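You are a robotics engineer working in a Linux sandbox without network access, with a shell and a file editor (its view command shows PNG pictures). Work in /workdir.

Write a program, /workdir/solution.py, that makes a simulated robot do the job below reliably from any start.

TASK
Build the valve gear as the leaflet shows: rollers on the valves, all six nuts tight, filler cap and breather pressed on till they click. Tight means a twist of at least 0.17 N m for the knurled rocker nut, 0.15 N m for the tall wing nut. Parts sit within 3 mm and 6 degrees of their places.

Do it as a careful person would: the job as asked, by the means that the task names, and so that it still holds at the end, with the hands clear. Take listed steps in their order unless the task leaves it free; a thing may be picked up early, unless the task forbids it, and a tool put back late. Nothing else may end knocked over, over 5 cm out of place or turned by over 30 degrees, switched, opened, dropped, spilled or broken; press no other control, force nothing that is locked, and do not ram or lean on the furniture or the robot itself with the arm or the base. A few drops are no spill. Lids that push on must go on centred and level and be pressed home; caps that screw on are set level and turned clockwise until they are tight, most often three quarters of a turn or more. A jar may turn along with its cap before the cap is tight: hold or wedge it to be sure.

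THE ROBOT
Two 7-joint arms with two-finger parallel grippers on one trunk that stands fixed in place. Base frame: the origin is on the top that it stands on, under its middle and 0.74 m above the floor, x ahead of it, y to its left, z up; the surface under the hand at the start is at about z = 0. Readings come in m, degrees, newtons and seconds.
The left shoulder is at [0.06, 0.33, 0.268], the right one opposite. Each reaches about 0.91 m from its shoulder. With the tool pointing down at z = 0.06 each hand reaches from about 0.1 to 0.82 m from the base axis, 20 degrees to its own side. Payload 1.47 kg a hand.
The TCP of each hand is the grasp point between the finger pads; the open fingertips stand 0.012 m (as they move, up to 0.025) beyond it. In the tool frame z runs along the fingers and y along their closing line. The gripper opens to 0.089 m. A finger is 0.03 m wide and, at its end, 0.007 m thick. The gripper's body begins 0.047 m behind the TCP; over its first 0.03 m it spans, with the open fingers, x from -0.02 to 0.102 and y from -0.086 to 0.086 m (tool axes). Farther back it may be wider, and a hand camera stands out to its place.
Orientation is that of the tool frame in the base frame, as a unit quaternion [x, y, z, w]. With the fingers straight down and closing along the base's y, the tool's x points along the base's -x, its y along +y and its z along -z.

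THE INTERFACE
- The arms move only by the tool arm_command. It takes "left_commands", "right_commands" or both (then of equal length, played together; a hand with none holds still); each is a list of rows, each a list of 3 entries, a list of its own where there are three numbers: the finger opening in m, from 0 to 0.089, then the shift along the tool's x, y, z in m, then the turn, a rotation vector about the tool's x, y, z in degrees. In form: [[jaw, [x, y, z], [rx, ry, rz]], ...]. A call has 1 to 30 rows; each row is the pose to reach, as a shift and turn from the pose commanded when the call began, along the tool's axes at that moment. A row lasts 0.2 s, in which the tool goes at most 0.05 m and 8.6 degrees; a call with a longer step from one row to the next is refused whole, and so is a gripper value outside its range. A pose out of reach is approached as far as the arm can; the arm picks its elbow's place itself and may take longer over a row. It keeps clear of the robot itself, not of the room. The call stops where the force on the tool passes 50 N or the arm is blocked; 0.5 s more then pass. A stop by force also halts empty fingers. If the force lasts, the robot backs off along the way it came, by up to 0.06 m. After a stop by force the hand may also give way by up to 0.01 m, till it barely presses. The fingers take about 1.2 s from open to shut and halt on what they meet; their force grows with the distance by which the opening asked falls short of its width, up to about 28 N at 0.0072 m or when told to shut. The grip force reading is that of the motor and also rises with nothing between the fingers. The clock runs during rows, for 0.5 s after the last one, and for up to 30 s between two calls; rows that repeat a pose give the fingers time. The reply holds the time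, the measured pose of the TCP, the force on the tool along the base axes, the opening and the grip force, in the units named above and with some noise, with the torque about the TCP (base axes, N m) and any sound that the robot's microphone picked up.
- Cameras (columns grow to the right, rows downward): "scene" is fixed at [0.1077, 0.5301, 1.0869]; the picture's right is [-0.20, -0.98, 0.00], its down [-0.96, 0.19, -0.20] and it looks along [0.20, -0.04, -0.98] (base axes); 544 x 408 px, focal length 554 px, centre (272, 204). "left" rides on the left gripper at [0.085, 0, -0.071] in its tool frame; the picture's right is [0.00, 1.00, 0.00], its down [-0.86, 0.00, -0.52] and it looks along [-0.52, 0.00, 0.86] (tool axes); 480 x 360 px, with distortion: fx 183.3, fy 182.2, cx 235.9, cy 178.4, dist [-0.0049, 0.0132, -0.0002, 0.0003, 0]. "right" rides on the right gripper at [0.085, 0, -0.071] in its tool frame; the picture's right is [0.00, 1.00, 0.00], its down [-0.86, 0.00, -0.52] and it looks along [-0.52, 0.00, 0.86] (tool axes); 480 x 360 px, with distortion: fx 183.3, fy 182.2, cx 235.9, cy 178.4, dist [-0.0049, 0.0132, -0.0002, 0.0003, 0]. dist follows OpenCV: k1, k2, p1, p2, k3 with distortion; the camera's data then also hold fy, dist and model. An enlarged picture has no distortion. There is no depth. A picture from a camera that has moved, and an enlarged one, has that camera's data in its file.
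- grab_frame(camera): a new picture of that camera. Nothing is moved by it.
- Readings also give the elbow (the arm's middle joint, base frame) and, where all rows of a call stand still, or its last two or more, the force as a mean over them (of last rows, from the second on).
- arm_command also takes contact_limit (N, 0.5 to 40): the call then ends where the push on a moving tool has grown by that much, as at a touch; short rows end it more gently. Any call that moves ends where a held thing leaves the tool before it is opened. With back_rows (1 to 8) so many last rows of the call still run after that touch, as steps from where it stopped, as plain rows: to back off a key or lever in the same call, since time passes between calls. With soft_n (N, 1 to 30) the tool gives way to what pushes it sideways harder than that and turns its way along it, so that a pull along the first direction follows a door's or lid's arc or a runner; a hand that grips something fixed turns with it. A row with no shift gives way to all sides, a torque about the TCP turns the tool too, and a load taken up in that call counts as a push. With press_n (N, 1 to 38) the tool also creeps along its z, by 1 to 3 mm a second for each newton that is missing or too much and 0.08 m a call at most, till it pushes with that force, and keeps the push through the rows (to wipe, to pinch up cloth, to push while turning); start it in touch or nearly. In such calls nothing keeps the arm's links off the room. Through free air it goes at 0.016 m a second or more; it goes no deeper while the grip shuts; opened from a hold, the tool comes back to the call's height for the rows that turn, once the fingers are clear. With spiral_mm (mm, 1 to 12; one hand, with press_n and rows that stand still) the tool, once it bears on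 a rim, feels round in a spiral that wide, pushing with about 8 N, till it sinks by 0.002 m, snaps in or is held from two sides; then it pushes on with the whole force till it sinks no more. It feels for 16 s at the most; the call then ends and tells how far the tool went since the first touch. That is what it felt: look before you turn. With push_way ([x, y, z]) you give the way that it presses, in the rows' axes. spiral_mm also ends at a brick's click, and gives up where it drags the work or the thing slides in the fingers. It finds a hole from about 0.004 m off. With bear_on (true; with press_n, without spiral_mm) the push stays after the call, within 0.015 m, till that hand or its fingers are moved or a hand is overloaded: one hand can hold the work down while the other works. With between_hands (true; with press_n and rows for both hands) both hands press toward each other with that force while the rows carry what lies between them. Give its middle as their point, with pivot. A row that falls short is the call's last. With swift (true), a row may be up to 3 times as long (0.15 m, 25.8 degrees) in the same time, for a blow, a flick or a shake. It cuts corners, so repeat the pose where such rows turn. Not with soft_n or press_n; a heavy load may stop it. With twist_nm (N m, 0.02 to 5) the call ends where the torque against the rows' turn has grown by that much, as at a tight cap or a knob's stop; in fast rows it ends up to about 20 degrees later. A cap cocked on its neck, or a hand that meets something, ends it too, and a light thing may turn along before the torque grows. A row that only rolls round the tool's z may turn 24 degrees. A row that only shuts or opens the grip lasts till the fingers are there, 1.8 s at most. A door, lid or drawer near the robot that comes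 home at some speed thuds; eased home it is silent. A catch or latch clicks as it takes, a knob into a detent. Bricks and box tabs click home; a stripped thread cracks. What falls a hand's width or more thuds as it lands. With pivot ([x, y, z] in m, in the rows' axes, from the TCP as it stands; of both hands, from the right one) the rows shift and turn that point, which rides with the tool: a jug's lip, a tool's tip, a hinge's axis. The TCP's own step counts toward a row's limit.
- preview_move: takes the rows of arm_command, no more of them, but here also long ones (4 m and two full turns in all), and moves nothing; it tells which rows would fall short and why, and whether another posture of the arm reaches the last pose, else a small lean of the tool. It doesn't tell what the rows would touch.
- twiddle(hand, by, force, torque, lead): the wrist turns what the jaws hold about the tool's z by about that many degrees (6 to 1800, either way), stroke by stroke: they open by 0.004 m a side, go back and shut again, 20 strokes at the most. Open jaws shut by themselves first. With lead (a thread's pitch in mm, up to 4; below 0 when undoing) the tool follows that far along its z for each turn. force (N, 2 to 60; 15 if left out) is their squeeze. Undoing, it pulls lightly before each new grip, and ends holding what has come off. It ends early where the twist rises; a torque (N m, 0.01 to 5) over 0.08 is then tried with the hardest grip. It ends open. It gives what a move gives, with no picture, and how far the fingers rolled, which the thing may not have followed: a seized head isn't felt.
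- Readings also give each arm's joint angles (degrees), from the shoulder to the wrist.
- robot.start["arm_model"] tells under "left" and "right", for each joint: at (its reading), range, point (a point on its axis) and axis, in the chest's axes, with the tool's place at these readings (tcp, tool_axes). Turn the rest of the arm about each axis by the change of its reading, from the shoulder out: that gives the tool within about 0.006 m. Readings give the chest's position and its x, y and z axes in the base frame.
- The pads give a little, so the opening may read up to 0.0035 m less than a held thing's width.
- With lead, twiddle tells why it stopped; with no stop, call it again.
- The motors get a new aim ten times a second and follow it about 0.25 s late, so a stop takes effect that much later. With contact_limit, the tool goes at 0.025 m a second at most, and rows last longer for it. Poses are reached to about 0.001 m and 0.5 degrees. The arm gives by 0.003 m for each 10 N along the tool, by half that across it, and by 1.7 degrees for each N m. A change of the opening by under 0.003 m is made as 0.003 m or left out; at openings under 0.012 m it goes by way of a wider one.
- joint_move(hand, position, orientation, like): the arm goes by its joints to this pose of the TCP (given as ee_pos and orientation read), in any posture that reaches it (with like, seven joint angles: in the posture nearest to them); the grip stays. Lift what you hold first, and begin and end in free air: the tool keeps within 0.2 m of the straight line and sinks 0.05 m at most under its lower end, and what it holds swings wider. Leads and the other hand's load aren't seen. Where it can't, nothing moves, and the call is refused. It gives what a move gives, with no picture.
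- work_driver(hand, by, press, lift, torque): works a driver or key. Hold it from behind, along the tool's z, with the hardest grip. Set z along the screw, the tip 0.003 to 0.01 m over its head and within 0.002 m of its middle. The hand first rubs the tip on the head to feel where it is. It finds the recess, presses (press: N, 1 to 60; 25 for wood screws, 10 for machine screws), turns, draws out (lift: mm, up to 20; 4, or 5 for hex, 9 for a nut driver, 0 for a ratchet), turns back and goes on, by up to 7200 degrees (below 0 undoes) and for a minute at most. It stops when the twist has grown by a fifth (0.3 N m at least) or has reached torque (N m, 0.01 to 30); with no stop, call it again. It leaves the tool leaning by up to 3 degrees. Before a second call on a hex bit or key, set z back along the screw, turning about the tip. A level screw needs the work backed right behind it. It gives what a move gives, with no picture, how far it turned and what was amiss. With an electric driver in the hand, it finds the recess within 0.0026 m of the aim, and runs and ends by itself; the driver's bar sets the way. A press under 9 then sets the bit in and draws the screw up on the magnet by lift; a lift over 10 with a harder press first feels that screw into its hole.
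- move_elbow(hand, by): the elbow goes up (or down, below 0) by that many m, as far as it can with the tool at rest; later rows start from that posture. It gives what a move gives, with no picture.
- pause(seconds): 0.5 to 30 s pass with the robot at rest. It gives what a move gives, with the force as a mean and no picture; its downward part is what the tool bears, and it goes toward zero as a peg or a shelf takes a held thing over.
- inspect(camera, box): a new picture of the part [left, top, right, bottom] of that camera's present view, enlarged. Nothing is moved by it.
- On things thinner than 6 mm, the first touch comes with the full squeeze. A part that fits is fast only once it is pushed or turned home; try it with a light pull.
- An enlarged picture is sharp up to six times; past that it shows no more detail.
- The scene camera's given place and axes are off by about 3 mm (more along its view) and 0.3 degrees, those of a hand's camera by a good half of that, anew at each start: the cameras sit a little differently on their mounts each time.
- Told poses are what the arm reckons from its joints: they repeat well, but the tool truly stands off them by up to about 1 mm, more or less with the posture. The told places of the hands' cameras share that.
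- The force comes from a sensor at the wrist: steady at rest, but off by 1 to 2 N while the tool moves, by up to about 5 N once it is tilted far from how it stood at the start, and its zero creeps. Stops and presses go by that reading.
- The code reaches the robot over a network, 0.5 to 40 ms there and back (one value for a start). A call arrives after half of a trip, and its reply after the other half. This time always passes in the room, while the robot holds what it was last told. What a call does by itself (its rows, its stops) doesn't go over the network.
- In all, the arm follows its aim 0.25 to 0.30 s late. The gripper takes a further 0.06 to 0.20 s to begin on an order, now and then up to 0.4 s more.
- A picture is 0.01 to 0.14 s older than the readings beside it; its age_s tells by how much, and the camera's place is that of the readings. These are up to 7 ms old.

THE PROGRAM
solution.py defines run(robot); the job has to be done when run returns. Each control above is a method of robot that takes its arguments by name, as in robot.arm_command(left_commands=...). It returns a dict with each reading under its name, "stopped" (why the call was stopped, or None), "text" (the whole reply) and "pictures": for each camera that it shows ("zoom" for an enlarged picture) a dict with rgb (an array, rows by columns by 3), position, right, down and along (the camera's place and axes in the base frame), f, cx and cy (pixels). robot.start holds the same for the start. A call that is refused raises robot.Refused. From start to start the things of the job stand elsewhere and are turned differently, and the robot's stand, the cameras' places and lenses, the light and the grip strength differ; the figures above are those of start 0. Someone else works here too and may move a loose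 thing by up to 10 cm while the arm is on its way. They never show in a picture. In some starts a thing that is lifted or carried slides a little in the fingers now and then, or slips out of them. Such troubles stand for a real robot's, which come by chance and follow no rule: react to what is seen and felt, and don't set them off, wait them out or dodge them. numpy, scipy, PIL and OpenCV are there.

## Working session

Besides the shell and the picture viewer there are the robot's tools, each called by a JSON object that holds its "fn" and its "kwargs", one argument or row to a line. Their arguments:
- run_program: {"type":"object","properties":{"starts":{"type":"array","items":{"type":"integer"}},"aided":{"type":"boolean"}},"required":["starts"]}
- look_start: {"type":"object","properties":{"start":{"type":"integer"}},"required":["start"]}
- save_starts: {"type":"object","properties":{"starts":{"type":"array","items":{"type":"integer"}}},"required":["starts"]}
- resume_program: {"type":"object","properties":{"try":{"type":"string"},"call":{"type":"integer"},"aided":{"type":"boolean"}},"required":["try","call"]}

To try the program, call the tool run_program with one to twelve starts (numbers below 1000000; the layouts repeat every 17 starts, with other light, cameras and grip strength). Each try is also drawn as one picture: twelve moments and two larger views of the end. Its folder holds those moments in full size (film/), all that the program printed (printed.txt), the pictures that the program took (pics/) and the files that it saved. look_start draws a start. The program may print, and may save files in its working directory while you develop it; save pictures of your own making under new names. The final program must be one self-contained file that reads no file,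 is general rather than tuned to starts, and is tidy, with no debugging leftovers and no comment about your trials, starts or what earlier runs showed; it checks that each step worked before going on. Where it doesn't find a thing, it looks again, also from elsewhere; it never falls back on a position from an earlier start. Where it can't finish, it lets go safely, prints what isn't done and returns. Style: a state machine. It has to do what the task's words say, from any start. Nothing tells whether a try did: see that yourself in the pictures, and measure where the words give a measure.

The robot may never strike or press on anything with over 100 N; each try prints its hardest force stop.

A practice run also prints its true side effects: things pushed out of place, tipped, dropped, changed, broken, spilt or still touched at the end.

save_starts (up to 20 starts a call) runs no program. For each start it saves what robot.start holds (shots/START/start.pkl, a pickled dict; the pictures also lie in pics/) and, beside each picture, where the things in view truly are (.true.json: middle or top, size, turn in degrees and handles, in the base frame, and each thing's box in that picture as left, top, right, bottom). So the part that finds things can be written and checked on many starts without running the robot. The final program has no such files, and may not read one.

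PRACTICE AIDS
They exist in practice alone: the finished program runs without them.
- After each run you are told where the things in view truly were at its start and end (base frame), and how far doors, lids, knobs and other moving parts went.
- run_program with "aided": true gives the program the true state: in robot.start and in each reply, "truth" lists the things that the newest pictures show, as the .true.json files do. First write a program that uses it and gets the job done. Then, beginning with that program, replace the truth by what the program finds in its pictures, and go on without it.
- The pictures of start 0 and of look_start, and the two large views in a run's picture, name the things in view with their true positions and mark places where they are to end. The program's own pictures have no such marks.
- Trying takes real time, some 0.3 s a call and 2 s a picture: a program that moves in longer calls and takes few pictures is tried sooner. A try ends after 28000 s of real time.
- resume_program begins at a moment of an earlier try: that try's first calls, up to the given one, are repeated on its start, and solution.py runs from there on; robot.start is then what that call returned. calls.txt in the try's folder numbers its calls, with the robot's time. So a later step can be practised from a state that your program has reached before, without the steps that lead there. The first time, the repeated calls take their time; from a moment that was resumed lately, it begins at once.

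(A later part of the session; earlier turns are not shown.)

```bash
cd /workdir; cat dev/src/55_moves.py; sed -n 1,400p dev/src/70_job.py
```

```text
# ---------------------------------------------------------------- moving and looking

def between(start, end, fraction):
    turned = spin(fraction * spin_of(end @ inverse(start)))
    return pose(start[:3, 3] + fraction * (end[:3, 3] - start[:3, 3]), turned @ start[:3, :3])


def line(start, end, step=0.04, degrees=7.5):
    """Tool poses from start to end, a row apart, with a gentle start and stop."""
    count = int(np.ceil(max(span(end[:3, 3], start[:3, 3]) / step, span(spin_of(end @ inverse(start))) / degrees, 1)))
    return [between(start, end, f) for f in (np.append(np.arange(count) + 0.5, count) / count if count > 1 else [1.0])]


def raised(T, height):
    return shift(z=max(0.0, height - T[2, 3])) @ T


def swung(a, b):
    """The least rotation that takes direction a to direction b."""
    axis = np.cross(a, b)
    return pose(axes=spin(unit(axis if span(axis) > 1e-9 else np.cross(a, (0.3, 0.5, 0.8))) * angle(a, b)))


def stops_on(poses, at):
    """Where to stop next on a way through poses, the best first: as far on as the way is fairly straight."""
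    gone = np.cumsum([0] + [span(a[:3, 3], b[:3, 3]) for a, b in zip(poses, poses[1:])])
    return sorted(range(len(poses) - 1, at, -2), key=lambda i: abs(gone[i] - gone[at] - 0.3))


class Arm:
    """One arm with its gripper and camera."""

    def __init__(self, robot, side, bench):
        self.robot, self.side, self.bench = robot, side, bench
        self.chain, self.mount = Chain(robot.start, side), pose()
        self.lens = robot.start["pictures"][side]
        self.load = self.hold = self.held_width = None  # the part in the fingers, its pose in the tool frame, its width
        self.sounds = ""
        self.read(robot.start)
        self.aim, self.opening = self.T, min(self.width, WIDEST)  # what was last commanded

    def read(self, reply):
        side = self.side
        self.T = pose(reply[side + "_ee_pos"], Rotation.from_quat(reply[side + "_orientation"]).as_matrix())
        self.q = np.array(reply[side + "_joint angles"])
        self.width, self.force = reply[side + "_width"], np.array(reply[side + "_wrist_force"])
        self.reply, self.torque = reply, np.array(reply[side + "_torque"])
        self.sounds += str(reply.get("heard") or "")
        if self.load:
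            self.load.T = self.T @ self.hold

    def call(self, control, aim=None, **arguments):
        """Calls a control that moves the arm, and keeps track of the commanded pose, which rows start from."""
        try:
            self.read(getattr(self.robot, control)(**arguments))
        except self.robot.Refused as refusal:
            raise Trouble(f"{control} was refused: {refusal}") from refusal
        followed = aim is not None and not self.reply["stopped"] and self.off(aim) < 0.003
        self.aim = between(aim, self.T, 0.25) if followed else self.T
        return self.reply

    def rows(self, rows, **options):
        """Plays rows of (opening, shift, turn) given in the tool's present axes."""
        opening, step, turned = rows[-1]
        commands = [[float(jaw), [float(v) for v in a], [float(v) for v in b]] for jaw, a, b in rows]
        self.call("arm_command", self.aim @ pose(step, spin(turned)), **{self.side + "_commands": commands}, **options)
        self.opening = opening
        trace(self, rows, options)  #DBG
        return self.reply

    def follow(self, poses, opening=None, **options):
        opening = self.opening if opening is None else opening
        while True:
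            count = 1
            while count < min(30, len(poses)) and span(spin_of(inverse(self.aim) @ poses[count])) < 165:
                count += 1
            steps, poses = [inverse(self.aim) @ T for T in poses[:count]], poses[count:]
            reply = self.rows([(opening, step[:3, 3], spin_of(step)) for step in steps], **options)
            if reply["stopped"] or not poses or self.off(poses[0]) > 0.06:
                return reply
            poses = line(self.aim, poses[0]) + poses[1:]

    def off(self, T):
        """How far the tool is from T, a degree counting as 2 mm."""
        return max(span(self.T[:3, 3], T[:3, 3]), 2 * MM * span(spin_of(inverse(self.T) @ T)))

    def arrive(self, T):
        if self.reply["stopped"] or self.off(T) > 0.02:
            raise Trouble(f"the arm fell short by {self.off(T):.3f} m: {self.reply['stopped']}")

    def go(self, T, opening=None, step=0.04):
        self.follow(line(self.aim, T, step) + [T], opening)
        self.arrive(T)

    def feel(self, T, limit, step=0.002):
        """Goes slowly towards T and tells whether a touch stopped it."""
        return bool(self.follow(line(self.aim, T, step, 2) + [T], contact_limit=limit)["stopped"])

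    def reaches(self, T, opening):
        """Whether the robot itself finds a posture for T that keeps clear of its own body."""
        step = inverse(self.aim) @ T
        row = [opening, step[:3, 3].tolist(), spin_of(step).tolist()]
        text = self.robot.preview_move(**{self.side + "_commands": [row]})["text"]
        if "short by" in text: say('  preview', show(T), text[:400].replace('\n', ' | '))  #DBG
        return "short by" not in text or ("another posture" in text and "no clear" not in text)

    def jaw(self, opening):
        return self.rows([(opening, (0, 0, 0), (0, 0, 0))] * 2)

    def push(self, force, turns=(0,) * 5, **options):
        """Presses straight down, standing still or turning about the vertical."""
        down = -self.T[2, :3]
        return self.rows([(self.opening, (0, 0, 0), a * down) for a in turns], press_n=force, push_way=down.tolist(),
                         **options)

    def body(self, opening=None):
        """The gripper and its load in the tool frame."""
        solids = gripper(round(max(self.width, opening or 0) / MM))
        return solids + self.load.shape.solids.at(self.hold) if self.load else solids

    def is_clear(self, poses, body, obstacles):
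        """Whether the hand keeps off all things on this way; over its two ends it may pass closer."""
        ends = [(T[:2, 3], min(obstacles.gap(body.at(T)) - MM, 0.005)) for T in (poses[0], poses[-1])]
        return all(obstacles.gap(body.at(T)) >= min([0.015] + [gap + 0.15 * span(T[:2, 3], at) for at, gap in ends])
                   for T in poses[1:-1])

    def strain_along(self, poses):
        """The worst strain on the way if the joints follow these poses by least steps, and the last posture."""
        way = [self.q]
        for T in poses:
            q, reached = self.chain.solve(T, way[-1][None], 6)
            if not reached[0]:
                return np.inf, self.q
            way.append(q[0])
        return self.chain.strain(np.array(way[1:])).max(), way[-1]

    @property
    def bend(self):
        """The sign of the wrist's bend if that is to be kept, else 0: flipping over would swing a load wide."""
        return np.sign(self.q[5]) if self.load else 0

    def unwind(self):
        """Rolls the wrist back from the end of its range, where screwing may have left it."""
        if abs(self.q[6]) > 168:
            self.feel(self.aim @ turn(Z, 18 * np.sign(self.q[6])), 8)

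    def travel(self, T, then=(), opening=None, bend=0):
        """Goes through free air to T, in a posture from which the poses in then can be reached as well."""
        self.unwind()
        body, obstacles, bend = self.body(opening), self.bench.obstacles(self.load), bend or self.bend
        (posture,), (strain,) = self.chain.postures([[T, *then]], self.q, bend)
        if strain > HARD:
            raise Trouble("no posture reaches there")
        allowed, start, awkward = max(strain, self.chain.strain(self.q[None])[0]) + 0.5, self.aim, []
        for height in (0, 0.1, 0.16, 0.22):
            corners = [start, raised(start, height), raised(T, height), T]
            legs = [(a, b) for a, b in zip(corners, corners[1:]) if not np.allclose(a, b)]
            way = [start] + [step for a, b in legs for step in line(a, b)]
            if len(way) < 26 and self.is_clear([start] + [s for a, b in legs for s in line(a, b, 0.015)], body, obstacles):
                worst, q = self.strain_along(way + [s for a, b in zip((T, *then), then) for s in line(a, b)])
                is_bent_right = q[5] * posture[5] > 0 or not bend and q[5] > 0
                if worst <= allowed and self.chain.strain(q[None])[0] <= strain + 0.5 and is_bent_right:
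                    if self.follow(way[1:] + [T], opening)["stopped"] or self.off(T) < 0.02:
                        return self.arrive(T)
                    awkward = []
                    break
                if worst < HARD:
                    awkward.append(way)
        if not self.swing(T, then, opening, bend, body, obstacles):
            if not awkward:
                raise Trouble("no clear way leads there")
            self.follow(awkward[0][1:] + [T], opening)
            self.arrive(T)

    def swing(self, T, then, opening, bend, body, obstacles):
        """Travels by the joints, well above the work, where straight moves would wind the arm up; false if it cannot."""
        ways = []
        for height, back in itertools.product((0.2, 0.27, 0.36), (0.0, 0.06, 0.11)):
            begin, end = (raised(P @ shift(z=-back * (P[2, 3] < height)), height) for P in (self.aim, T))
            rise, first = self.strain_along(line(self.aim, begin))
            (last,), (strain,) = self.chain.postures([[end, T, *then]], first, bend)
            cost = max(rise, strain) + self.chain.strain(last[None])[0] + 0.2 * len(ways) + 4 * (last[5] * bend < 0)
            if cost == np.inf:
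                continue
            for legs in itertools.islice(self.chain.ways(first, last), 8):
                poses = list(self.chain.frames(np.vstack(legs))[0])
                if self.is_clear(line(self.aim, begin) + poses + line(end, T), body, obstacles):
                    ways.append((cost, begin, legs))
                    break
            if ways and ways[-1][0] < 2:
                break
        if not ways:
            return False
        _, begin, legs = min(ways, key=lambda way: way[0])
        say('  swing', show(self.T), np.round(self.q), '->', show(T), np.round(legs[-1][-1]), len(legs))  #DBG
        if self.off(begin) > 0.01:
            self.follow(line(self.aim, begin))
        for joints in legs:
            self.follow_joints(joints)
        self.go(T, opening)
        return True

    def follow_joints(self, joints):
        """Goes through a row of postures, with stops that keep the tool to their way; by rows where that is refused."""
        poses, at = self.chain.frames(joints)[0], 0
        while at < len(joints) - 1:
            stop = next((i for i in stops_on(poses, at)[:5] if self.joint_move(poses[i], joints[i])), None)
            if stop is None:
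                stop = min(at + 3, len(joints) - 1)
                self.go(poses[stop])
            at = stop

    def joint_move(self, T, posture):
        """Goes by the joints to T; false if the robot refuses."""
        try:
            self.call("joint_move", hand=self.side, position=T[:3, 3].tolist(), like=posture.tolist(),
                      orientation=Rotation.from_matrix(T[:3, :3]).as_quat().tolist())
        except Trouble as trouble:
            open('trace.txt', 'a').write(f'refused {np.round(posture)} {show(T)} {trouble}\n')  #DBG
            return False
        trace(self, [], f'joint_move {np.round(posture)}')  #DBG
        self.arrive(T)
        return True

    def picture(self, points=None, margin=0.0):
        """A picture from where the camera is, enlarged to hold the points with a margin round them."""
        if points is None:
            reply = self.robot.grab_frame(camera=self.side)
        else:
            whole = Picture(self.lens, self.T, self.width, self.mount)
            whole.T = self.T @ CAMERA
            pixels = np.clip(whole.project(points), 0, whole.size)
            half = (pixels.max(0) - pixels.min(0)) / 2 + margin * whole.scale(np.mean(points, 0))
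            half = np.array([4, 3]) * int(np.clip(np.ceil(max(half / (4, 3))), 10, whole.size[1] // 6))
            middle = np.clip(np.round((pixels.max(0) + pixels.min(0)) / 2), half, whole.size - half)
            box = [int(v) for v in (*(middle - half), *(middle + half))]
            reply = self.robot.inspect(camera=self.side, box=box)
        data = reply["pictures"][self.side if points is None else "zoom"]
        picture = Picture(data, self.T, self.width, self.mount)
        note_picture(self, picture, reply)  #DBG
        return picture

    def look(self, points, distance, margin, unlike=(), yaw=None, opening=None, at=None):
        """Takes the camera to where it sees the points from above, but unlike from some earlier eyes; takes a picture."""
        middle, solids = points.mean(0), self.bench.solids(at)
        sights = [-Z] + [spin(Z * a) @ spin(Y * lean) @ -Z for lean in (18, 36) for a in range(0, 360, 45)]
        views = []
        for sight in sights:
            eye = middle - distance * sight
            cost = abs(angle(sight, -Z) - 18 * isinstance(at, Part)) / 50 + 4 * solids.hide(points, eye).mean() + sum(
                2.5 * max(0.0, 1 - angle(sight, middle - earlier) / 33) for earlier in unlike)
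            for heading in (yaw_of(self.T) if yaw is None else yaw) + np.arange(0, 360, 45):
                R = swung(-Z, sight) @ tool_down(heading, 12)
                T = pose(eye - carry(R, CAMERA[:3, 3])) @ R
                turned = span(spin_of(T @ inverse(self.T))) if yaw is None else 2 * abs(wrap(heading - yaw))
                views.append((cost + turned / 200 + angle(T[:3, 2], -Z) / 100, T))
        views = sorted(views, key=lambda view: view[0])[:70]
        postures, strains = self.chain.postures([[T] for _, T in views], self.q)
        body, obstacles, tries = self.body(opening), self.bench.obstacles(self.load), 0
        for i in np.argsort([cost for cost, _ in views] + 0.7 * strains + effort(self.q, postures)):
            if strains[i] < 2.5 and tries < 4 and obstacles.gap(body.at(views[i][1])) > 0.018:
                try:
                    self.travel(views[i][1], opening=opening)
                    return self.picture(points, margin)
                except Trouble as trouble:
                    say('view failed', trouble)  #DBG
                    tries += 1
        raise Trouble("the camera cannot be brought there")



# ---------------------------------------------------------------- the job

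class State(Enum):
    GET_READY = auto()
    SEARCH = auto()
    IDENTIFY = auto()
    CHOOSE = auto()
    MEASURE = auto()
    PLAN = auto()
    DRAG = auto()
    PICK = auto()
    LAY_DOWN = auto()
    FIT = auto()
    FASTEN = auto()
    CHECK = auto()
    RECOVER = auto()
    FINISH = auto()


PATIENCE = 20  # how many setbacks one part may take


class Job:
    """The state machine: each state is a method that does its step, checks it and names the next state."""

    def __init__(self, robot):
< truncated lines 300-408 >
...be: those that are missing, and small ones that may have been moved."""
        return [kind for kind in LEAFLET_ORDER if kind in (*also, *self.bench.missing())
                or kind.is_small and not kind.homes and self.bench.loose(kind)]

    def spot(self, picture, kinds):
        """Notes the parts that a picture just taken shows, enlarging each small thing to tell what it is."""
        bench, tried, more = self.bench, [], True
        while more:
            more = False
            for pixel, length, choice in list(sightings(picture, bench, kinds)):
                point = picture.on_level(pixel, 0.01)
                if (not choice or not bench.covers(point[None])[0]
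                        or any(span(pixel, at) < 4 and set(choice) <= set(others) for at, others in tried)):
                    continue
                tried.append((pixel, choice))
                view = self.arm.picture(point[None], length / 2 * MM + 0.02) if choice[0].is_small else picture
                part = recognised([view], choice, point, length, bench, bench.solids(*bench.unsure()))
                more |= bench.note(part) and part.is_sure

    def identify(self):
        """While a part is missing, takes a close look at the things that may be it."""
        bench = self.bench
        say('known:', *(f'{p.kind.name[-5:]} {(p.centre / MM).round().astype(int).tolist()} {p.clarity:.2f};' for p in bench.loose() if not p.kind.homes))  #DBG
        doubtful = [part for part in bench.loose() if not part.is_sure or not part.measured and not part.stands
                    and (bench.surplus(part.kind) > 0 or self.searches > 2)]
        if bench.missing() and doubtful:
            self.examine(min(doubtful, key=lambda part: abs(part.clarity - 1) - 0.3 * (part.kind in bench.missing())))
            return State.IDENTIFY
        bench.parts = [part for part in bench.parts if part.is_sure]
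        if bench.missing() and self.searches < 2:
            return State.SEARCH
        if not bench.loose(self.kind):
            raise Trouble(f"no {self.kind.name} is in sight")
        self.searches = 0
        return State.CHOOSE

    def choose(self):
        if not self.steps or self.setbacks >= PATIENCE:
            return State.FINISH
        parts = self.bench.loose(self.kind)
        if not parts:
            return State.SEARCH
        self.part = min(parts, key=lambda part: (span(part.centre, self.seat[:3, 3]) > 0.06,
                                                 part.setbacks - part.measured - part.clarity))
        self.to_seat, self.in_way_of = True, []
        return State.MEASURE

    def measure(self):
        """Finds the exact pose of the chosen part, and of the parts beside it."""
        kind = self.part.kind
        for part in [self.part] + self.bench.neighbours(self.part, 0.03):
            if not part.measured and (part is self.part or not part.stands):
                self.examine(part)
            if self.part not in self.bench.loose(kind):
                return State.CHOOSE
        return State.PLAN

    def examine(self, part):
        """Fits a part to close pictures from several sides. It may turn out to be another kind, or not to be there."""
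        arm, bench, kind = self.arm, self.bench, part.kind
        others, pictures = bench.solids(part, *bench.unsure()), []

        def look(guess):
            pictures.append(arm.look(corners(guess.shape, guess.T), 0.17 + 1.2 * guess.shape.reach,
                                     0.015 if guess.is_sure else 0.03, [p.eye for p in pictures], at=part, opening=0.04))

        look(part)
        look(part)
        fit = standing_fit(pictures, part, others) if part.stands else full_fit(pictures, kind, part.centre, bench, others)
        say('  examined', kind.name, [p.name for p in pictures], fit, 'from', show(part.T))  #DBG
        found = Part(kind, tidied(kind, fit.T), fit.clarity(kind))
        if found.clarity < 1.2 and kind.is_small:
            other = recognised(pictures, [k for k in self.sought(kind) if k.is_small], part.centre, 50, bench, others)
            found = max(found, other, key=lambda guess: guess.clarity)
        if found.is_sure and tilt_of(found.T) > 2:
            with suppress(Trouble):
                look(found)
            fit = polished(pictures, found.shape, [found.T], bench, others)
            found.T = tidied(found.kind, fit.T)
            say('  third view', pictures[-1].name, fit)  #DBG
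        bench.forget(part)
        if found.is_sure and found.kind.is_small and not bench.can_lie(found): say('  impossible', found.kind.name, show(found.T), found.clarity)  #DBG
        if bench.is_known(found) or not found.is_sure or found.kind.is_small and not bench.can_lie(found):
            self.lost_at = part.centre if part.is_sure else self.lost_at
            return
        bench.mirages.pop()
        bench.parts.append(part)
        part.kind, part.clarity, part.measured = found.kind, found.clarity, True
        part.T = shift(z=max(0.0, -carry(found.T, found.shape.cloud)[:, 2].min())) @ found.T

    # -- taking a part

    def plan(self):
        """Chooses a grasp: straight to the seat if one serves, else by way of a free spot. Where there is no good
        one, a neighbour is moved first or the part is dragged into the open."""
        arm, bench, part = self.arm, self.bench, self.part
        if self.to_seat and sits(part.kind, part.T, self.seat) and (part.is_fast or not part.kind.fastening):
            return self.next_step()
        if is_on_stud(part, self.goal):
            part.T = shift(*self.seat[:2, 3], part.T[2, 3]) @ turn(Z, yaw_of(part.T))
        around = [other for other in bench.neighbours(part, 0.1) if not other.stands and part.setbacks < 3]
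        beside = [other for other in bench.neighbours(part, 0.03) if other in around]
        for other in beside:
            if lies_on(other, part):
                return self.move_first(other)
        grasp = at_part(arm, part, self.goal)
        if not grasp or grasp.doubt + part.setbacks > 4.5:
            freed = beside and at_part(arm, part, None, *beside)
            if freed and freed.doubt < (grasp.doubt - 2 if grasp else 4.5):
                return self.move_first(beside[0])
            self.stance = part.kind.is_small and not part.stands and not is_on_stud(part, self.goal) and at_drag(arm, part)
            if self.stance:
                say('  plan drag', show(self.stance.T), self.stance.pull.round(3), 'grasp', grasp and round(grasp.doubt, 1), round(self.stance.cost, 1))  #DBG
                return State.DRAG
        if grasp:
            self.stance, self.to_seat = grasp, grasp.to_seat
            say('  plan', 'seat' if self.to_seat else 'move', show(self.stance.T), 'G', show(self.stance.G), 'w', self.stance.width, 'open', self.stance.opening, round(self.stance.doubt, 1), round(self.stance.cost, 1))  #DBG
            return State.PICK
        if around:
            return self.move_first(around[0])
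        part.setbacks, part.measured = part.setbacks + 1, False
        raise Trouble(f"no grasp reaches the {part.kind.name}")

    def move_first(self, other):
        """Turns to a part that is in the way of the chosen one."""
        self.part.setbacks, self.part.measured = self.part.setbacks + 1, False
        self.in_way_of.append(self.part.centre)
        self.part, self.to_seat = other, False
        return State.MEASURE

    def drag(self):
        """Sets the shut fingertips lightly on the part and draws it along the bench; it is then looked for anew."""
        arm, part, stance = self.arm, self.part, self.stance
        self.bench.failed_tools.append(stance.T)
        above, *then = drag_path(stance)
        arm.travel(above, then, 0.0, stance.bend)
        part.measured = False
        if arm.feel(shift(z=0.008) @ stance.T, 5, 0.004):
            raise Trouble(f"the fingers do not reach the {part.kind.name}")
        arm.feel(shift(z=-0.004) @ stance.T, 3)
        say('  touched', ((arm.T - stance.T)[:3, 3] / MM).round(1), arm.force)  #DBG
        arm.go(shift(z=-0.0015) @ arm.aim)
        say('  pressing', arm.force)  #DBG
        end = pose(stance.pull) @ arm.aim
        for _ in range(8):
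            left = arm.off(end)
            if not arm.feel(end, 14, 0.004) or arm.off(end) > left - MM or span(arm.force) > 8:
                break
        say('  dragged', ((arm.T - stance.T)[:3, 3] / MM).round(1), arm.force, arm.reply['stopped'])  #DBG
        part.T = pose((arm.T - stance.T)[:3, 3] * (1, 1, 0)) @ part.T
        arm.feel(shift(z=0.05) @ arm.aim, 12, 0.005)
        self.lose(part)
        return State.SEARCH

    def pick(self):
        arm, bench, part, grasp = self.arm, self.bench, self.part, self.stance
        bench.failed_tools.append(grasp.T)
        stays, (above, *then) = is_on_stud(part, self.goal), pick_path(part, self.goal, grasp.T)
        arm.travel(above, then, grasp.opening, grasp.bend)
        picture, others = arm.picture(corners(part.shape, part.T), 0.015), bench.solids(part)
        start = slide([picture], part.shape, part.T, box_of_shifts((2, 2, 0), 1), 0.8, others)
        fit = Fit.of([picture], part.shape, start, stiffness((1.5, 1.5, 0.3, 0.1, 0.1, 1.5)), others, prior=part.T)
        say('  pre-grasp', picture.name, fit, ((fit.T[:3, 3] - part.T[:3, 3]) / MM).round(1))  #DBG
        part.measured = False
        if fit.edges < part.kind.plain - 0.1:
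            bench.failed_tools.pop()
            raise Trouble(f"the {part.kind.name} is no longer where it was")
        tool, part.T = fit.T @ inverse(part.T) @ grasp.T, fit.T
        arm.go(shift(z=0.012) @ lifted(tool, 0.015))
        if not arm.feel(lifted(tool, 0.015), 5, 0.004):
            arm.feel(tool, 5, 0.003)
        if arm.off(tool) > 0.003:
            raise Trouble(f"the fingers were stopped {arm.off(tool):.3f} m short of the {part.kind.name}")
        arm.jaw(0.0)
        say('  gripped', arm.width, arm.force, ((arm.T[:3, 3] - tool[:3, 3]) / MM).round(1))  #DBG
        if not grasp.width - 0.005 < arm.width < grasp.width + (0.003 if self.to_seat else 0.007):
            part.setbacks += arm.width < 0.002
            raise Trouble(f"the fingers did not close on the {part.kind.name}")
        hold = inverse(arm.T) @ tool @ inverse(grasp.G)
        hold[1, 3] = inverse(grasp.G)[1, 3]
        arm.load, arm.hold, arm.held_width = part, hold, grasp.width
        self.origin, self.retries = part.T, 0
        if stays:
            return State.FASTEN
        if arm.feel(shift(z=0.03) @ arm.aim, 12, 0.004):
            raise Trouble(f"the {part.kind.name} did not come up")
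        bench.failed_tools.pop()
        arm.go(shift(z=0.025) @ arm.aim)
        self.measure_hold()
        return State.FIT if self.to_seat else State.LAY_DOWN

    def measure_hold(self, margin=0.015, has_missed=False):
        """Finds how the part sits in the fingers; gives the picture. That it has slid in them is believed more
        readily once it has missed its seat."""
        arm, part = self.arm, self.arm.load
        shape, others = part.shape, self.bench.solids(part)
        if arm.width < arm.held_width - 0.0055:
            raise Trouble(f"the {part.kind.name} has slipped")
        picture = arm.picture(corners(shape, part.T), margin)
        fit = Fit.of([picture], shape, part.T, stiffness((0.6, 0.2, 0.3, 0.2, 0.2, 0.5), arm.T), others)
        poses = [about_centre(shape, part.T, arm.T[:3, 1] * a) for a in (0, -6, 6, -14, 14, -25, 25, -40, 40)]
        poses = best_shifts([picture], shape, poses, box_of_shifts((12, 0, 12), 1.5, arm.T), 1.2, others, 2)
        pads = arm.T @ shift(z=fingertip(arm.width) - 0.003)
        slid = best_of([Fit.of([picture], shape, T, stiffness((4, 0.4, 4, 1, 8, 2), arm.T), others) for T in poses]
                       + [Fit.of([picture], shape, pads @ turn(X, a) @ inverse(pads) @ part.T,
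                                 stiffness((3, 1, 3, 3, 6, 3), arm.T), others,
                                 tolerances=(4, 4, 3, 3, 2, 2, 1.5, 1, 0.7, 0.5)) for a in part.kind.rolls])
        say('  true', true_of(picture, part))  #DBG
        say('  hold', picture.name, *(f'{f} {((inverse(arm.T) @ f.T - arm.hold)[:3, 3] / MM).round(1)} {spin_of(inverse(arm.T) @ f.T @ inverse(arm.hold)).round(1)}' for f in (fit, slid)))  #DBG
        is_slight = span(spin_of(slid.T @ inverse(fit.T))) < 12
        lead = 15 if has_missed and is_slight and slid.edges > fit.edges + 0.06 else 70
        if slid.merit > fit.merit + (0 if fit.edges < min(part.kind.plain, slid.edges - 0.18) else lead):
            self.to_seat &= part.stands or is_slight
            fit = slid
        if fit.edges < part.kind.plain - 0.2:
            raise Trouble(f"the {part.kind.name} does not show in the fingers")
        arm.hold, part.T = inverse(arm.T) @ fit.T, fit.T
        return picture

    def let_go(self, opening, rise=0.05):
        """Opens the fingers and draws them up gently, giving way to what they then bear on."""
        arm, top = self.arm, self.arm.aim[2, 3] + rise
        arm.load = None
        arm.jaw(opening)
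        for limit in (8, 12, 18, 25):
            arm.go(pose(arm.T[:3, 3] + np.clip(arm.force, -3, 3) * (1, 1, 0) * 0.1 * MM, arm.aim[:3, :3]))
            if not arm.feel(raised(arm.aim, top), limit, 0.005):
                return
            say('  caught', show(arm.T), arm.force)  #DBG
        raise Trouble("the fingers are caught")

    def back_out(self, opening, way):
        """Lets go, drawing the fingers back along their length before they rise, for the part may overhang them."""
        arm = self.arm
        arm.load = None
        arm.jaw(opening)
        arm.feel(arm.aim @ shift(z=-way), 10, 0.003)
        say('  backed out', show(arm.T), arm.force, arm.width, arm.reply['stopped'])  #DBG
        self.let_go(opening, 0.03)

    def lay_down(self):
        """Lays the part on a free spot, to take it better from there."""
        arm, part = self.arm, self.arm.load
        found = at_rest(arm, self.seat if part.kind is self.kind else None, self.in_way_of)
        if not found:
            raise Trouble(f"there is no place to lay the {part.kind.name}")
        self.bench.failed_tools.append(found.T)
        arm.travel(shift(z=0.04) @ found.T, [found.T])
        arm.feel(shift(z=-0.002) @ found.T, 3, 0.003)
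        say('  laid', show(part.T), arm.force)  #DBG
        self.bench.failed_tools.pop()
        part.T, part.moves = self.bench.levelled(part.shape, part.T), part.moves + 1
        self.setbacks += 1
        self.back_out(found.opening, 0.036)
        return State.CHOOSE

    # -- fitting a part

    def fit(self):
        """Lines the part up over its seat by sight and lowers it until it bears."""
        arm, bench, part, kind = self.arm, self.bench, self.part, self.kind
        if self.retries:
            self.measure_hold()
        self.stance = at_seat(arm, kind, self.seat, inverse(arm.hold), arm.held_width, Relief(bench.solids(part)), 3 * MM)
```

```bash
cd /workdir; sed -n 26,140p dev/src/70_job.py
```

```text
    """The state machine: each state is a method that does its step, checks it and names the next state."""

    def __init__(self, robot):
        self.bench = Bench([Chain(robot.start, side).foot for side in ("left", "right")])
        self.arm, self.idle_arm = Arm(robot, "left", self.bench), Arm(robot, "right", self.bench)
        self.steps = [(kind, seat) for kind in LEAFLET_ORDER for seat in kind.seats]
        self.part = self.stance = self.origin = self.lost_at = None
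        self.to_seat, self.eyes = True, []  # whether the part is bound for its seat; where the bench was searched from
        self.in_way_of = []  # where the parts lie that the chosen one is moved away from
        self.searches = self.setbacks = self.retries = 0  # since a part was last found, fitted, picked

    @property
    def kind(self):
        return self.steps[0][0]

    @property
    def seat(self):
        return self.bench.station @ self.steps[0][1]

    @property
    def goal(self):
        """The chosen part's seat, or None if it is only to be moved."""
        return self.seat if self.to_seat else None

    def run(self, state=State.GET_READY):
        while state:
            say(f"{self.arm.reply['t']:.0f} cpu{_time.process_time():.0f} {state.name} {len(self.steps)} {self.part.kind.name if self.part else ''}")  #DBG
            checkpoint(self, state)  #DBG
            try:
                state = getattr(self, state.name.lower())()
            except Exception as trouble:  # whatever goes wrong, the job has to end with the hand empty and clear
                say('TROUBLE', state.name, trouble if isinstance(trouble, Trouble) else 'CRASH ' + __import__('traceback').format_exc())  #DBG
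                print(f"Setback in {state.name}: {trouble}")
                self.setbacks += 1
                state = None if state is State.FINISH else State.RECOVER if self.setbacks < PATIENCE else State.FINISH
        if self.steps:
            left = Counter(kind.name for kind, _ in self.steps)
            print("Not done:", ", ".join(f"{name} ({count})" for name, count in left.items()))

    # -- finding the station and the parts

    def get_ready(self):
        arm, bench = self.arm, self.bench
        self.idle_arm.travel(shift(0.25, -0.6, 0.36) @ tool_down(150))
        for x, y in ((0.36, 0.3), (0.36, 0.05), (0.36, 0.52), (0.44, 0.2)):
            arm.travel(shift(x, y, 0.42) @ tool_down(180, 20))
            wide = arm.picture()
            station = find_station(wide)
            if station is not None:
                bench.station, bench.leaflet, arm.chain.wall = station, find_leaflet(wide, station), station @ WALL
                say('leaflet', show(bench.leaflet))  #DBG
                break
        else:
            raise Trouble("the head is not in sight")
        bench.parts = [Part(kind, bench.station @ home) for kind in LEAFLET_ORDER for home in kind.homes]
        self.spot(wide, [COVERS, GASKETS])
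        views = []
        for yaw in (180, 90, 0, 270):
            views.append(arm.look(corners(HEAD, bench.station), 0.27, 0.0, [v.eye for v in views[-1:]], yaw, at=HEAD))
        bench.station, arm.mount = calibrate(views, bench.station)
        say('calibrated', show(bench.station), (arm.mount[:3, 3] / MM).round(1))  #DBG
        for part, home in zip(bench.parts, (home for kind in LEAFLET_ORDER for home in kind.homes)):
            part.T = bench.station @ home
        return State.SEARCH

    def search(self):
        """Looks the bench over, each time from other places; after the first time, only till nothing is missing."""
        arm, bench, earlier = self.arm, self.bench, list(self.eyes)
        grid = carry(bench.station, box_of_shifts((340, 340, 0), 20) + 0.012 * Z)
        grid = grid[bench.within(grid) & bench.covers(grid) & (grid[:, 0] > -0.02)]
        grid = grid[HEAD.solids.at(bench.station).distance(grid) > 0]
        close = np.linalg.norm(grid[:, None] - grid, axis=2) < 0.13
        urge = np.ones(len(grid))
        if self.lost_at is not None:
            urge += 20 * np.exp(-0.5 * (np.linalg.norm(grid - self.lost_at, axis=1) / 0.07) ** 2)
        self.searches, self.setbacks = self.searches + 1, self.setbacks + 1
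        if self.searches > 1:
            bench.mirages = []
        while (close @ urge).max() > 2.5 and (not earlier or bench.missing()):
            i = np.argmax((close @ urge) * (1 - 0.5 * np.linalg.norm(grid - arm.T[:3, 3], axis=1)))
            targets = grid[close[i] & (urge > 0)]
            urge[close[i]] = np.maximum(0, urge[close[i]] - 0.35)
            try:
                picture = arm.look(np.vstack([targets, grid[i]]), 0.33, 0.06, earlier[-12:], opening=0.03)
            except Trouble:
                urge[close[i]] = 0
                continue
            self.eyes.append(picture.eye)
            self.spot(picture, self.sought())
            seen = np.ones(len(grid), bool)
            for offset in (0.03 * X, -0.03 * X, 0.03 * Y, -0.03 * Y):
                seen &= picture.inside(picture.project(grid + offset)) & ~picture.hand.hide(grid + offset, picture.eye)
            fixed = bench.solids(*bench.loose())
            urge[seen & ~fixed.hide(grid + 0.015 * Z, picture.eye)] = 0
        self.lost_at = None
        if self.searches > 1 and bench.missing():
            self.search_station()
        return State.IDENTIFY

    def search_station(self):
        """Notes guesses at where a missing part is: on a stand, in its seat or somewhere on the head."""
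        bench = self.bench
        picture = self.arm.look(corners(HEAD, bench.station), 0.25, 0.01, self.eyes[-1:], opening=0.03, at=HEAD)
        self.eyes.append(picture.eye)
        for kind in bench.missing():
            stands = [bench.station @ home for home in kind.homes] + ([self.seat] if kind is self.kind else [])
            guesses = guesses_on_head(picture, kind, bench) if kind.is_small else []
            for guess in guesses + [Part(kind, T, 0.7) for T in stands]:
                bench.note(guess)

    def sought(self, *also):
        """The kinds that an unknown thing may be: those that are missing, and small ones that may have been moved."""
        return [kind for kind in LEAFLET_ORDER if kind in (*also, *self.bench.missing())
                or kind.is_small and not kind.homes and self.bench.loose(kind)]
```

```bash
cd /workdir; sed -n 160,222p runs/042_start146/log.txt | cut -c1-260; echo; sed -n '75,80p;311,316p' runs/042_start139/log.txt | cut -c1-300
```

```text
  gripped 0.008 [ 0.1  0.  -0.1] [ 0.4 -0.4 -0.2]
  true [0.6 0.1 0.3] yaw 1 tilt 95/85.4
  hold 288 <(362.6,523.1,58.8) yaw -29.6 tilt 85.4 m60 e0.30 t0.97> [ 0.5 -0.2  0.1] [ 0.  -0.   0.4] <(361.5,523.6,58.2) yaw -113.8 tilt 90.0 m58 e0.27 t0.96> [-0.8 -0.2  0.7] [-0.3 -4.6  0.4]
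418 cpu93 LAY_DOWN 9 pushrod
  swing (378.7,513.6,81.8) yaw -29.7 tilt 4.3v [-100.  -14.   70.  150.   29.   36.  -83.] -> (483.6,212.5,67.4) yaw -179.6 tilt 0.3v [  16.   -4.    0.  126.   -0.   57. -164.] 1
TROUBLE LAY_DOWN the arm fell short by 0.002 m: stopped (left hand): the held thing left the tool; the commanded pose is now the measured one
427 cpu97 RECOVER 9 pushrod
  holding 0.0 thud, thud (483.9,241.5,209.1) yaw -166.6 tilt 1.4v
428 cpu97 IDENTIFY 9 
known: asket [449, 682, 8] 1.53; d nut [215, 680, 10] 1.41; d nut [85, 667, 10] 1.60; d nut [285, 627, 12] 1.39; ocker [202, 580, 8] 1.33; guide [118, 573, 5] 1.91; guide [137, 464, 2] 1.84; r cap [255, 272, 31] 1.56; ocker [369, 833, 8] 1.52; d nut [257, 824,
428 cpu97 SEARCH 9 
   recognised [303] 37 pushrod <(636.1,177.9,4.0) yaw 0.0 tilt 90.0 m0 e0.00 t0.00> shrod:0
  swing (311.6,130.4,221.1) yaw -158.4 tilt 33.7v [  27.   -2.   20.  121.  -11.   93. -108.] -> (-36.8,715.4,245.8) yaw 155.4 tilt 25.4v [-112.  -10.   -5.  126.   25.   73.   32.] 1
   recognised [311] 27 knurled nut <(211.9,681.3,4.1) yaw -7.5 tilt 12.8 m83 e0.55 t0.97> d nut:83
  swing (-38.3,714.3,246.5) yaw 155.5 tilt 25.2v [-108.  -10.   -9.  127.   24.   72.   32.] -> (67.1,185.5,262.7) yaw -159.0 tilt 8.6v [114. -66. -14. 154. -11. 100. -51.] 1
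   recognised [321] 31 pushrod guide <(644.6,260.9,20.2) yaw 3.8 tilt 83.0 m55 e0.50 t0.63> guide:55 ather:34
  swing (546.5,256.7,254.4) yaw -23.8 tilt 12.0v [ 91. -25. -75. 120. -27.  57.   4.] -> (31.6,498.5,262.9) yaw -23.3 tilt 8.5v [-58. -66. -19. 153. -21.  99. -89.] 1
   recognised [332] 27 knurled nut <(215.8,680.6,13.3) yaw 4.4 tilt 9.9v m34 e0.79 t0.77> d nut:34
   recognised [333] 27 knurled nut <(288.8,628.6,0.3) yaw -0.0 tilt 0.2 m36 e0.77 t0.64> d nut:36
   recognised [334] 27 knurled nut <(424.7,664.1,20.0) yaw -89.2 tilt 68.1v m36 e0.27 t1.00> d nut:36
473 cpu107 IDENTIFY 9 
known: asket [449, 682, 8] 1.53; d nut [215, 680, 10] 1.41; d nut [85, 667, 10] 1.60; d nut [285, 627, 12] 1.39; ocker [202, 580, 8] 1.33; guide [118, 573, 5] 1.91; guide [137, 464, 2] 1.84; r cap [255, 272, 31] 1.56; ocker [369, 833, 8] 1.52; d nut [257, 824,
TROUBLE IDENTIFY the camera cannot be brought there
473 cpu107 RECOVER 9 
473 cpu107 CHOOSE 9 
473 cpu107 SEARCH 9 
   recognised [337] 27 knurled nut <(214.3,681.9,2.2) yaw -2.5 tilt 7.4 m57 e0.75 t0.79> d nut:57
   recognised [338] 27 knurled nut <(285.1,629.1,3.9) yaw -13.5 tilt 0.4 m65 e0.64 t0.98> d nut:65
  swing (51.8,733.1,222.8) yaw -20.3 tilt 29.7v [ -66.   -6.  -39.  125.   25.   73. -133.] -> (218.5,347.9,255.1) yaw -65.3 tilt 12.0v [-23. -73.  -2. 160.  10.  92. -88.] 1
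   recognised [345] 84 knurled nut <(469.4,602.6,19.5) yaw 180.0 tilt 76.4v m35 e0.27 t0.98> ocker:10 d nut:35 ather:14
   recognised [346] 27 knurled nut <(230.5,681.7,28.9) yaw -0.3 tilt 30.3v m69 e0.45 t0.95> d nut:69
   recognised [347] 27 knurled nut <(291.7,630.6,-1.6) yaw -6.7 tilt 12.9 m52 e0.71 t0.87> d nut:52
  swing (541.9,353.6,234.3) yaw -60.9 tilt 24.8v [ -3.  12. -11. 102.  24.  81. -85.] -> (-40.3,525.1,219.9) yaw -109.8 tilt 34.4v [-130.  -23.   -3.  142.   14.   93.  115.] 1
   recognised [356] 27 knurled nut <(364.7,298.7,3.3) yaw -1.8 tilt 21.2 m8 e0.42 t0.31> d nut:8
   recognised [359] 27 knurled nut <(212.8,683.8,4.1) yaw 15.5 tilt 8.9 m85 e0.65 t0.93> d nut:85
  swing (-75.8,346.0,224.6) yaw -67.2 tilt 29.5v [-141.  -48.   -8.  155.  -15.  101.  151.] -> (439.3,518.8,254.8) yaw -67.2 tilt 12.0v [ -30.   -8.   -3.  122.   12.   69. -104.] 1
  on head 373 pushrod
534 cpu123 IDENTIFY 9 
known: asket [449, 682, 8] 1.53; d nut [215, 680, 10] 1.41; d nut [85, 667, 10] 1.60; d nut [285, 627, 12] 1.39; ocker [202, 580, 8] 1.33; guide [118, 573, 5] 1.91; guide [137, 464, 2] 1.84; r cap [255, 272, 31] 1.56; ocker [369, 833, 8] 1.52; d nut [257, 824,
  examined pushrod [375, 377] <(325.8,211.5,4.2) yaw -2.1 tilt 0.1 m19 e0.13 t1.00> from (325.1,211.4,4.1) yaw -0.0 tilt 0.1
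   recognised [375, 377] 50 pushrod <(282.5,197.5,21.8) yaw 90.0 tilt 89.1 m110 e0.18 t0.99> ather:110 d nut:63 shrod:110 ocker:2
541 cpu130 IDENTIFY 9 
known: asket [449, 682, 8] 1.53; d nut [215, 680, 10] 1.41; d nut [85, 667, 10] 1.60; d nut [285, 627, 12] 1.39; ocker [202, 580, 8] 1.33; guide [118, 573, 5] 1.91; guide [137, 464, 2] 1.84; r cap [255, 272, 31] 1.56; ocker [369, 833, 8] 1.52; d nut [257, 824,
  examined pushrod [379, 381] <(325.2,251.6,4.2) yaw -1.6 tilt 0.0 m19 e0.13 t1.00> from (325.1,251.4,4.1) yaw -0.0 tilt 0.1
   recognised [379, 381] 50 breather <(335.2,262.9,22.3) yaw -1.3 tilt 0.0 m103 e0.13 t0.93> d nut:60 ather:103 shrod:90
553 cpu135 IDENTIFY 9 
known: asket [449, 682, 8] 1.53; d nut [215, 680, 10] 1.41; d nut [85, 667, 10] 1.60; d nut [285, 627, 12] 1.39; ocker [202, 580, 8] 1.33; guide [118, 573, 5] 1.91; guide [137, 464, 2] 1.84; r cap [255, 272, 31] 1.56; ocker [369, 833, 8] 1.52; d nut [257, 824,
  examined pushrod [384, 386] <(325.3,291.4,4.0) yaw 0.8 tilt 0.0 m18 e0.12 t1.00> from (325.1,291.4,4.1) yaw -0.0 tilt 0.1
   recognised [384, 386] 50 breather <(333.9,304.6,26.3) yaw 1.9 tilt 7.3 m103 e0.13 t0.92> ather:103 d nut:54 shrod:88
561 cpu138 IDENTIFY 9 
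known: asket [449, 682, 8] 1.53; d nut [215, 680, 10] 1.41; d nut [85, 667, 10] 1.60; d nut [285, 627, 12] 1.39; ocker [202, 580, 8] 1.33; guide [118, 573, 5] 1.91; guide [137, 464, 2] 1.84; r cap [255, 272, 31] 1.56; ocker [369, 833, 8] 1.52; d nut [257, 824,
  examined pushrod [388, 390] <(325.1,331.2,4.6) yaw -1.5 tilt 0.1 m21 e0.13 t1.00> from (325.1,331.4,4.1) yaw -0.0 tilt 0.1
   recognised [388, 390] 50 breather <(326.7,337.8,13.5) yaw -1.7 tilt 10.9 m122 e0.15 t0.95> ather:122 shrod:112 d nut:81
570 cpu143 IDENTIFY 9 
known: asket [449, 682, 8] 1.53; d nut [215, 680, 10] 1.41; d nut [85, 667, 10] 1.60; d nut [285, 627, 12] 1.39; ocker [202, 580, 8] 1.33; guide [118, 573, 5] 1.91; guide [137, 464, 2] 1.84; r cap [255, 272, 31] 1.56; ocker [369, 833, 8] 1.52; d nut [257, 824,
  examined pushrod [392, 394] <(314.3,552.2,2.2) yaw -1.0 tilt 0.0 m10 e0.14 t0.98> from (314.1,552.4,14.1) yaw -0.0 tilt 0.1
   recognised [392, 394] 50 pushrod guide <(313.4,530.1,50.0) yaw 153.6 tilt 0.0 m85 e0.06 t0.90> ocker:44 guide:85
579 cpu147 IDENTIFY 9 
known: asket [449, 682, 8] 1.53; d nut [215, 680, 10] 1.41; d nut [85, 667, 10] 1.60; d nut [285, 627, 12] 1.39; ocker [202, 580, 8] 1.33; guide [118, 573, 5] 1.91; guide [137, 464, 2] 1.84; r cap [255, 272, 31] 1.56; ocker [369, 833, 8] 1.52; d nut [257, 824,
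  swing (328.1,489.6,177.0) yaw 64.8 tilt 17.2v [-39. -22.  17. 146. -10.  63.  47.] -> (594.2,201.5,130.3) yaw 113.0 tilt 33.6v [ 80.   7. -63. 128. -34.  26. 159.] 1
TROUBLE IDENTIFY the camera cannot be brought there
589 cpu147 RECOVER 9 
592 cpu148 CHOOSE 9 

186 cpu56 SEARCH 11 
   recognised [125] 28 breather <(269.6,319.2,35.0) yaw -178.7 tilt 67.7 m76 e0.28 t0.80> ather:76 d nut:47
   recognised [126] 42 pushrod <(285.6,333.5,29.7) yaw -97.5 tilt 90.0 m145 e0.69 t0.97> shrod:145 guide:13 ocker:-18 d nut:43 ather:45 r cap:-42
   recognised [127] 40 breather <(268.1,363.7,18.3) yaw -90.7 tilt 88.6 m176 e0.73 t0.95> shrod:48 guide:-10 ocker:14 d nut:55 ather:176 r cap:-28
   recognised [130] 30 breather <(235.1,316.4,30.8) yaw 172.6 tilt 75.9 m82 e0.31 t0.80> ather:82 d nut:57 guide:10
   recognised [131] 27 knurled nut <(365.6,547.8,1.7) yaw -4.0 tilt 1.4 m85 e0.66 t0.89> d nut:85
   recognised [508] 31 breather <(274.4,349.2,23.5) yaw -2.0 tilt 17.5 m71 e0.21 t0.84> ather:71 guide:-91
  swing (522.2,369.5,231.3) yaw -10.0 tilt 30.8v [-15.  14.  -2. 100.  23.  88. -30.] -> (148.1,180.3,255.1) yaw 125.0 tilt 12.0v [  95.  -59.  -25.  150.  -15.   97. -152.] 1
   recognised [515] 38 pushrod <(283.9,332.9,25.6) yaw -97.0 tilt 89.8 m97 e0.60 t0.94> ather:24 d nut:49 shrod:97
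  swing (148.4,179.6,255.2) yaw 125.5 tilt 11.9v [  94.  -58.  -24.  150.  -15.   96. -152.] -> (24.5,855.0,248.2) yaw 124.8 tilt 24.2v [-100.   27.   -2.   77.   16.   95.   23.] 1
  swing (504.4,822.8,253.1) yaw 36.5 tilt 14.7v [-60.  49.  17.  43.   2.  91. -12.] -> (-75.1,392.2,176.4) yaw 48.5 tilt 46.1v [-137.  -29.  -36.  149.    3.   98. -124.] 1
   recognised [530] 20 knurled nut <(222.8,318.6,12.8) yaw 163.8 tilt 77.0v m12 e0.17 t0.77> d nut:12
```

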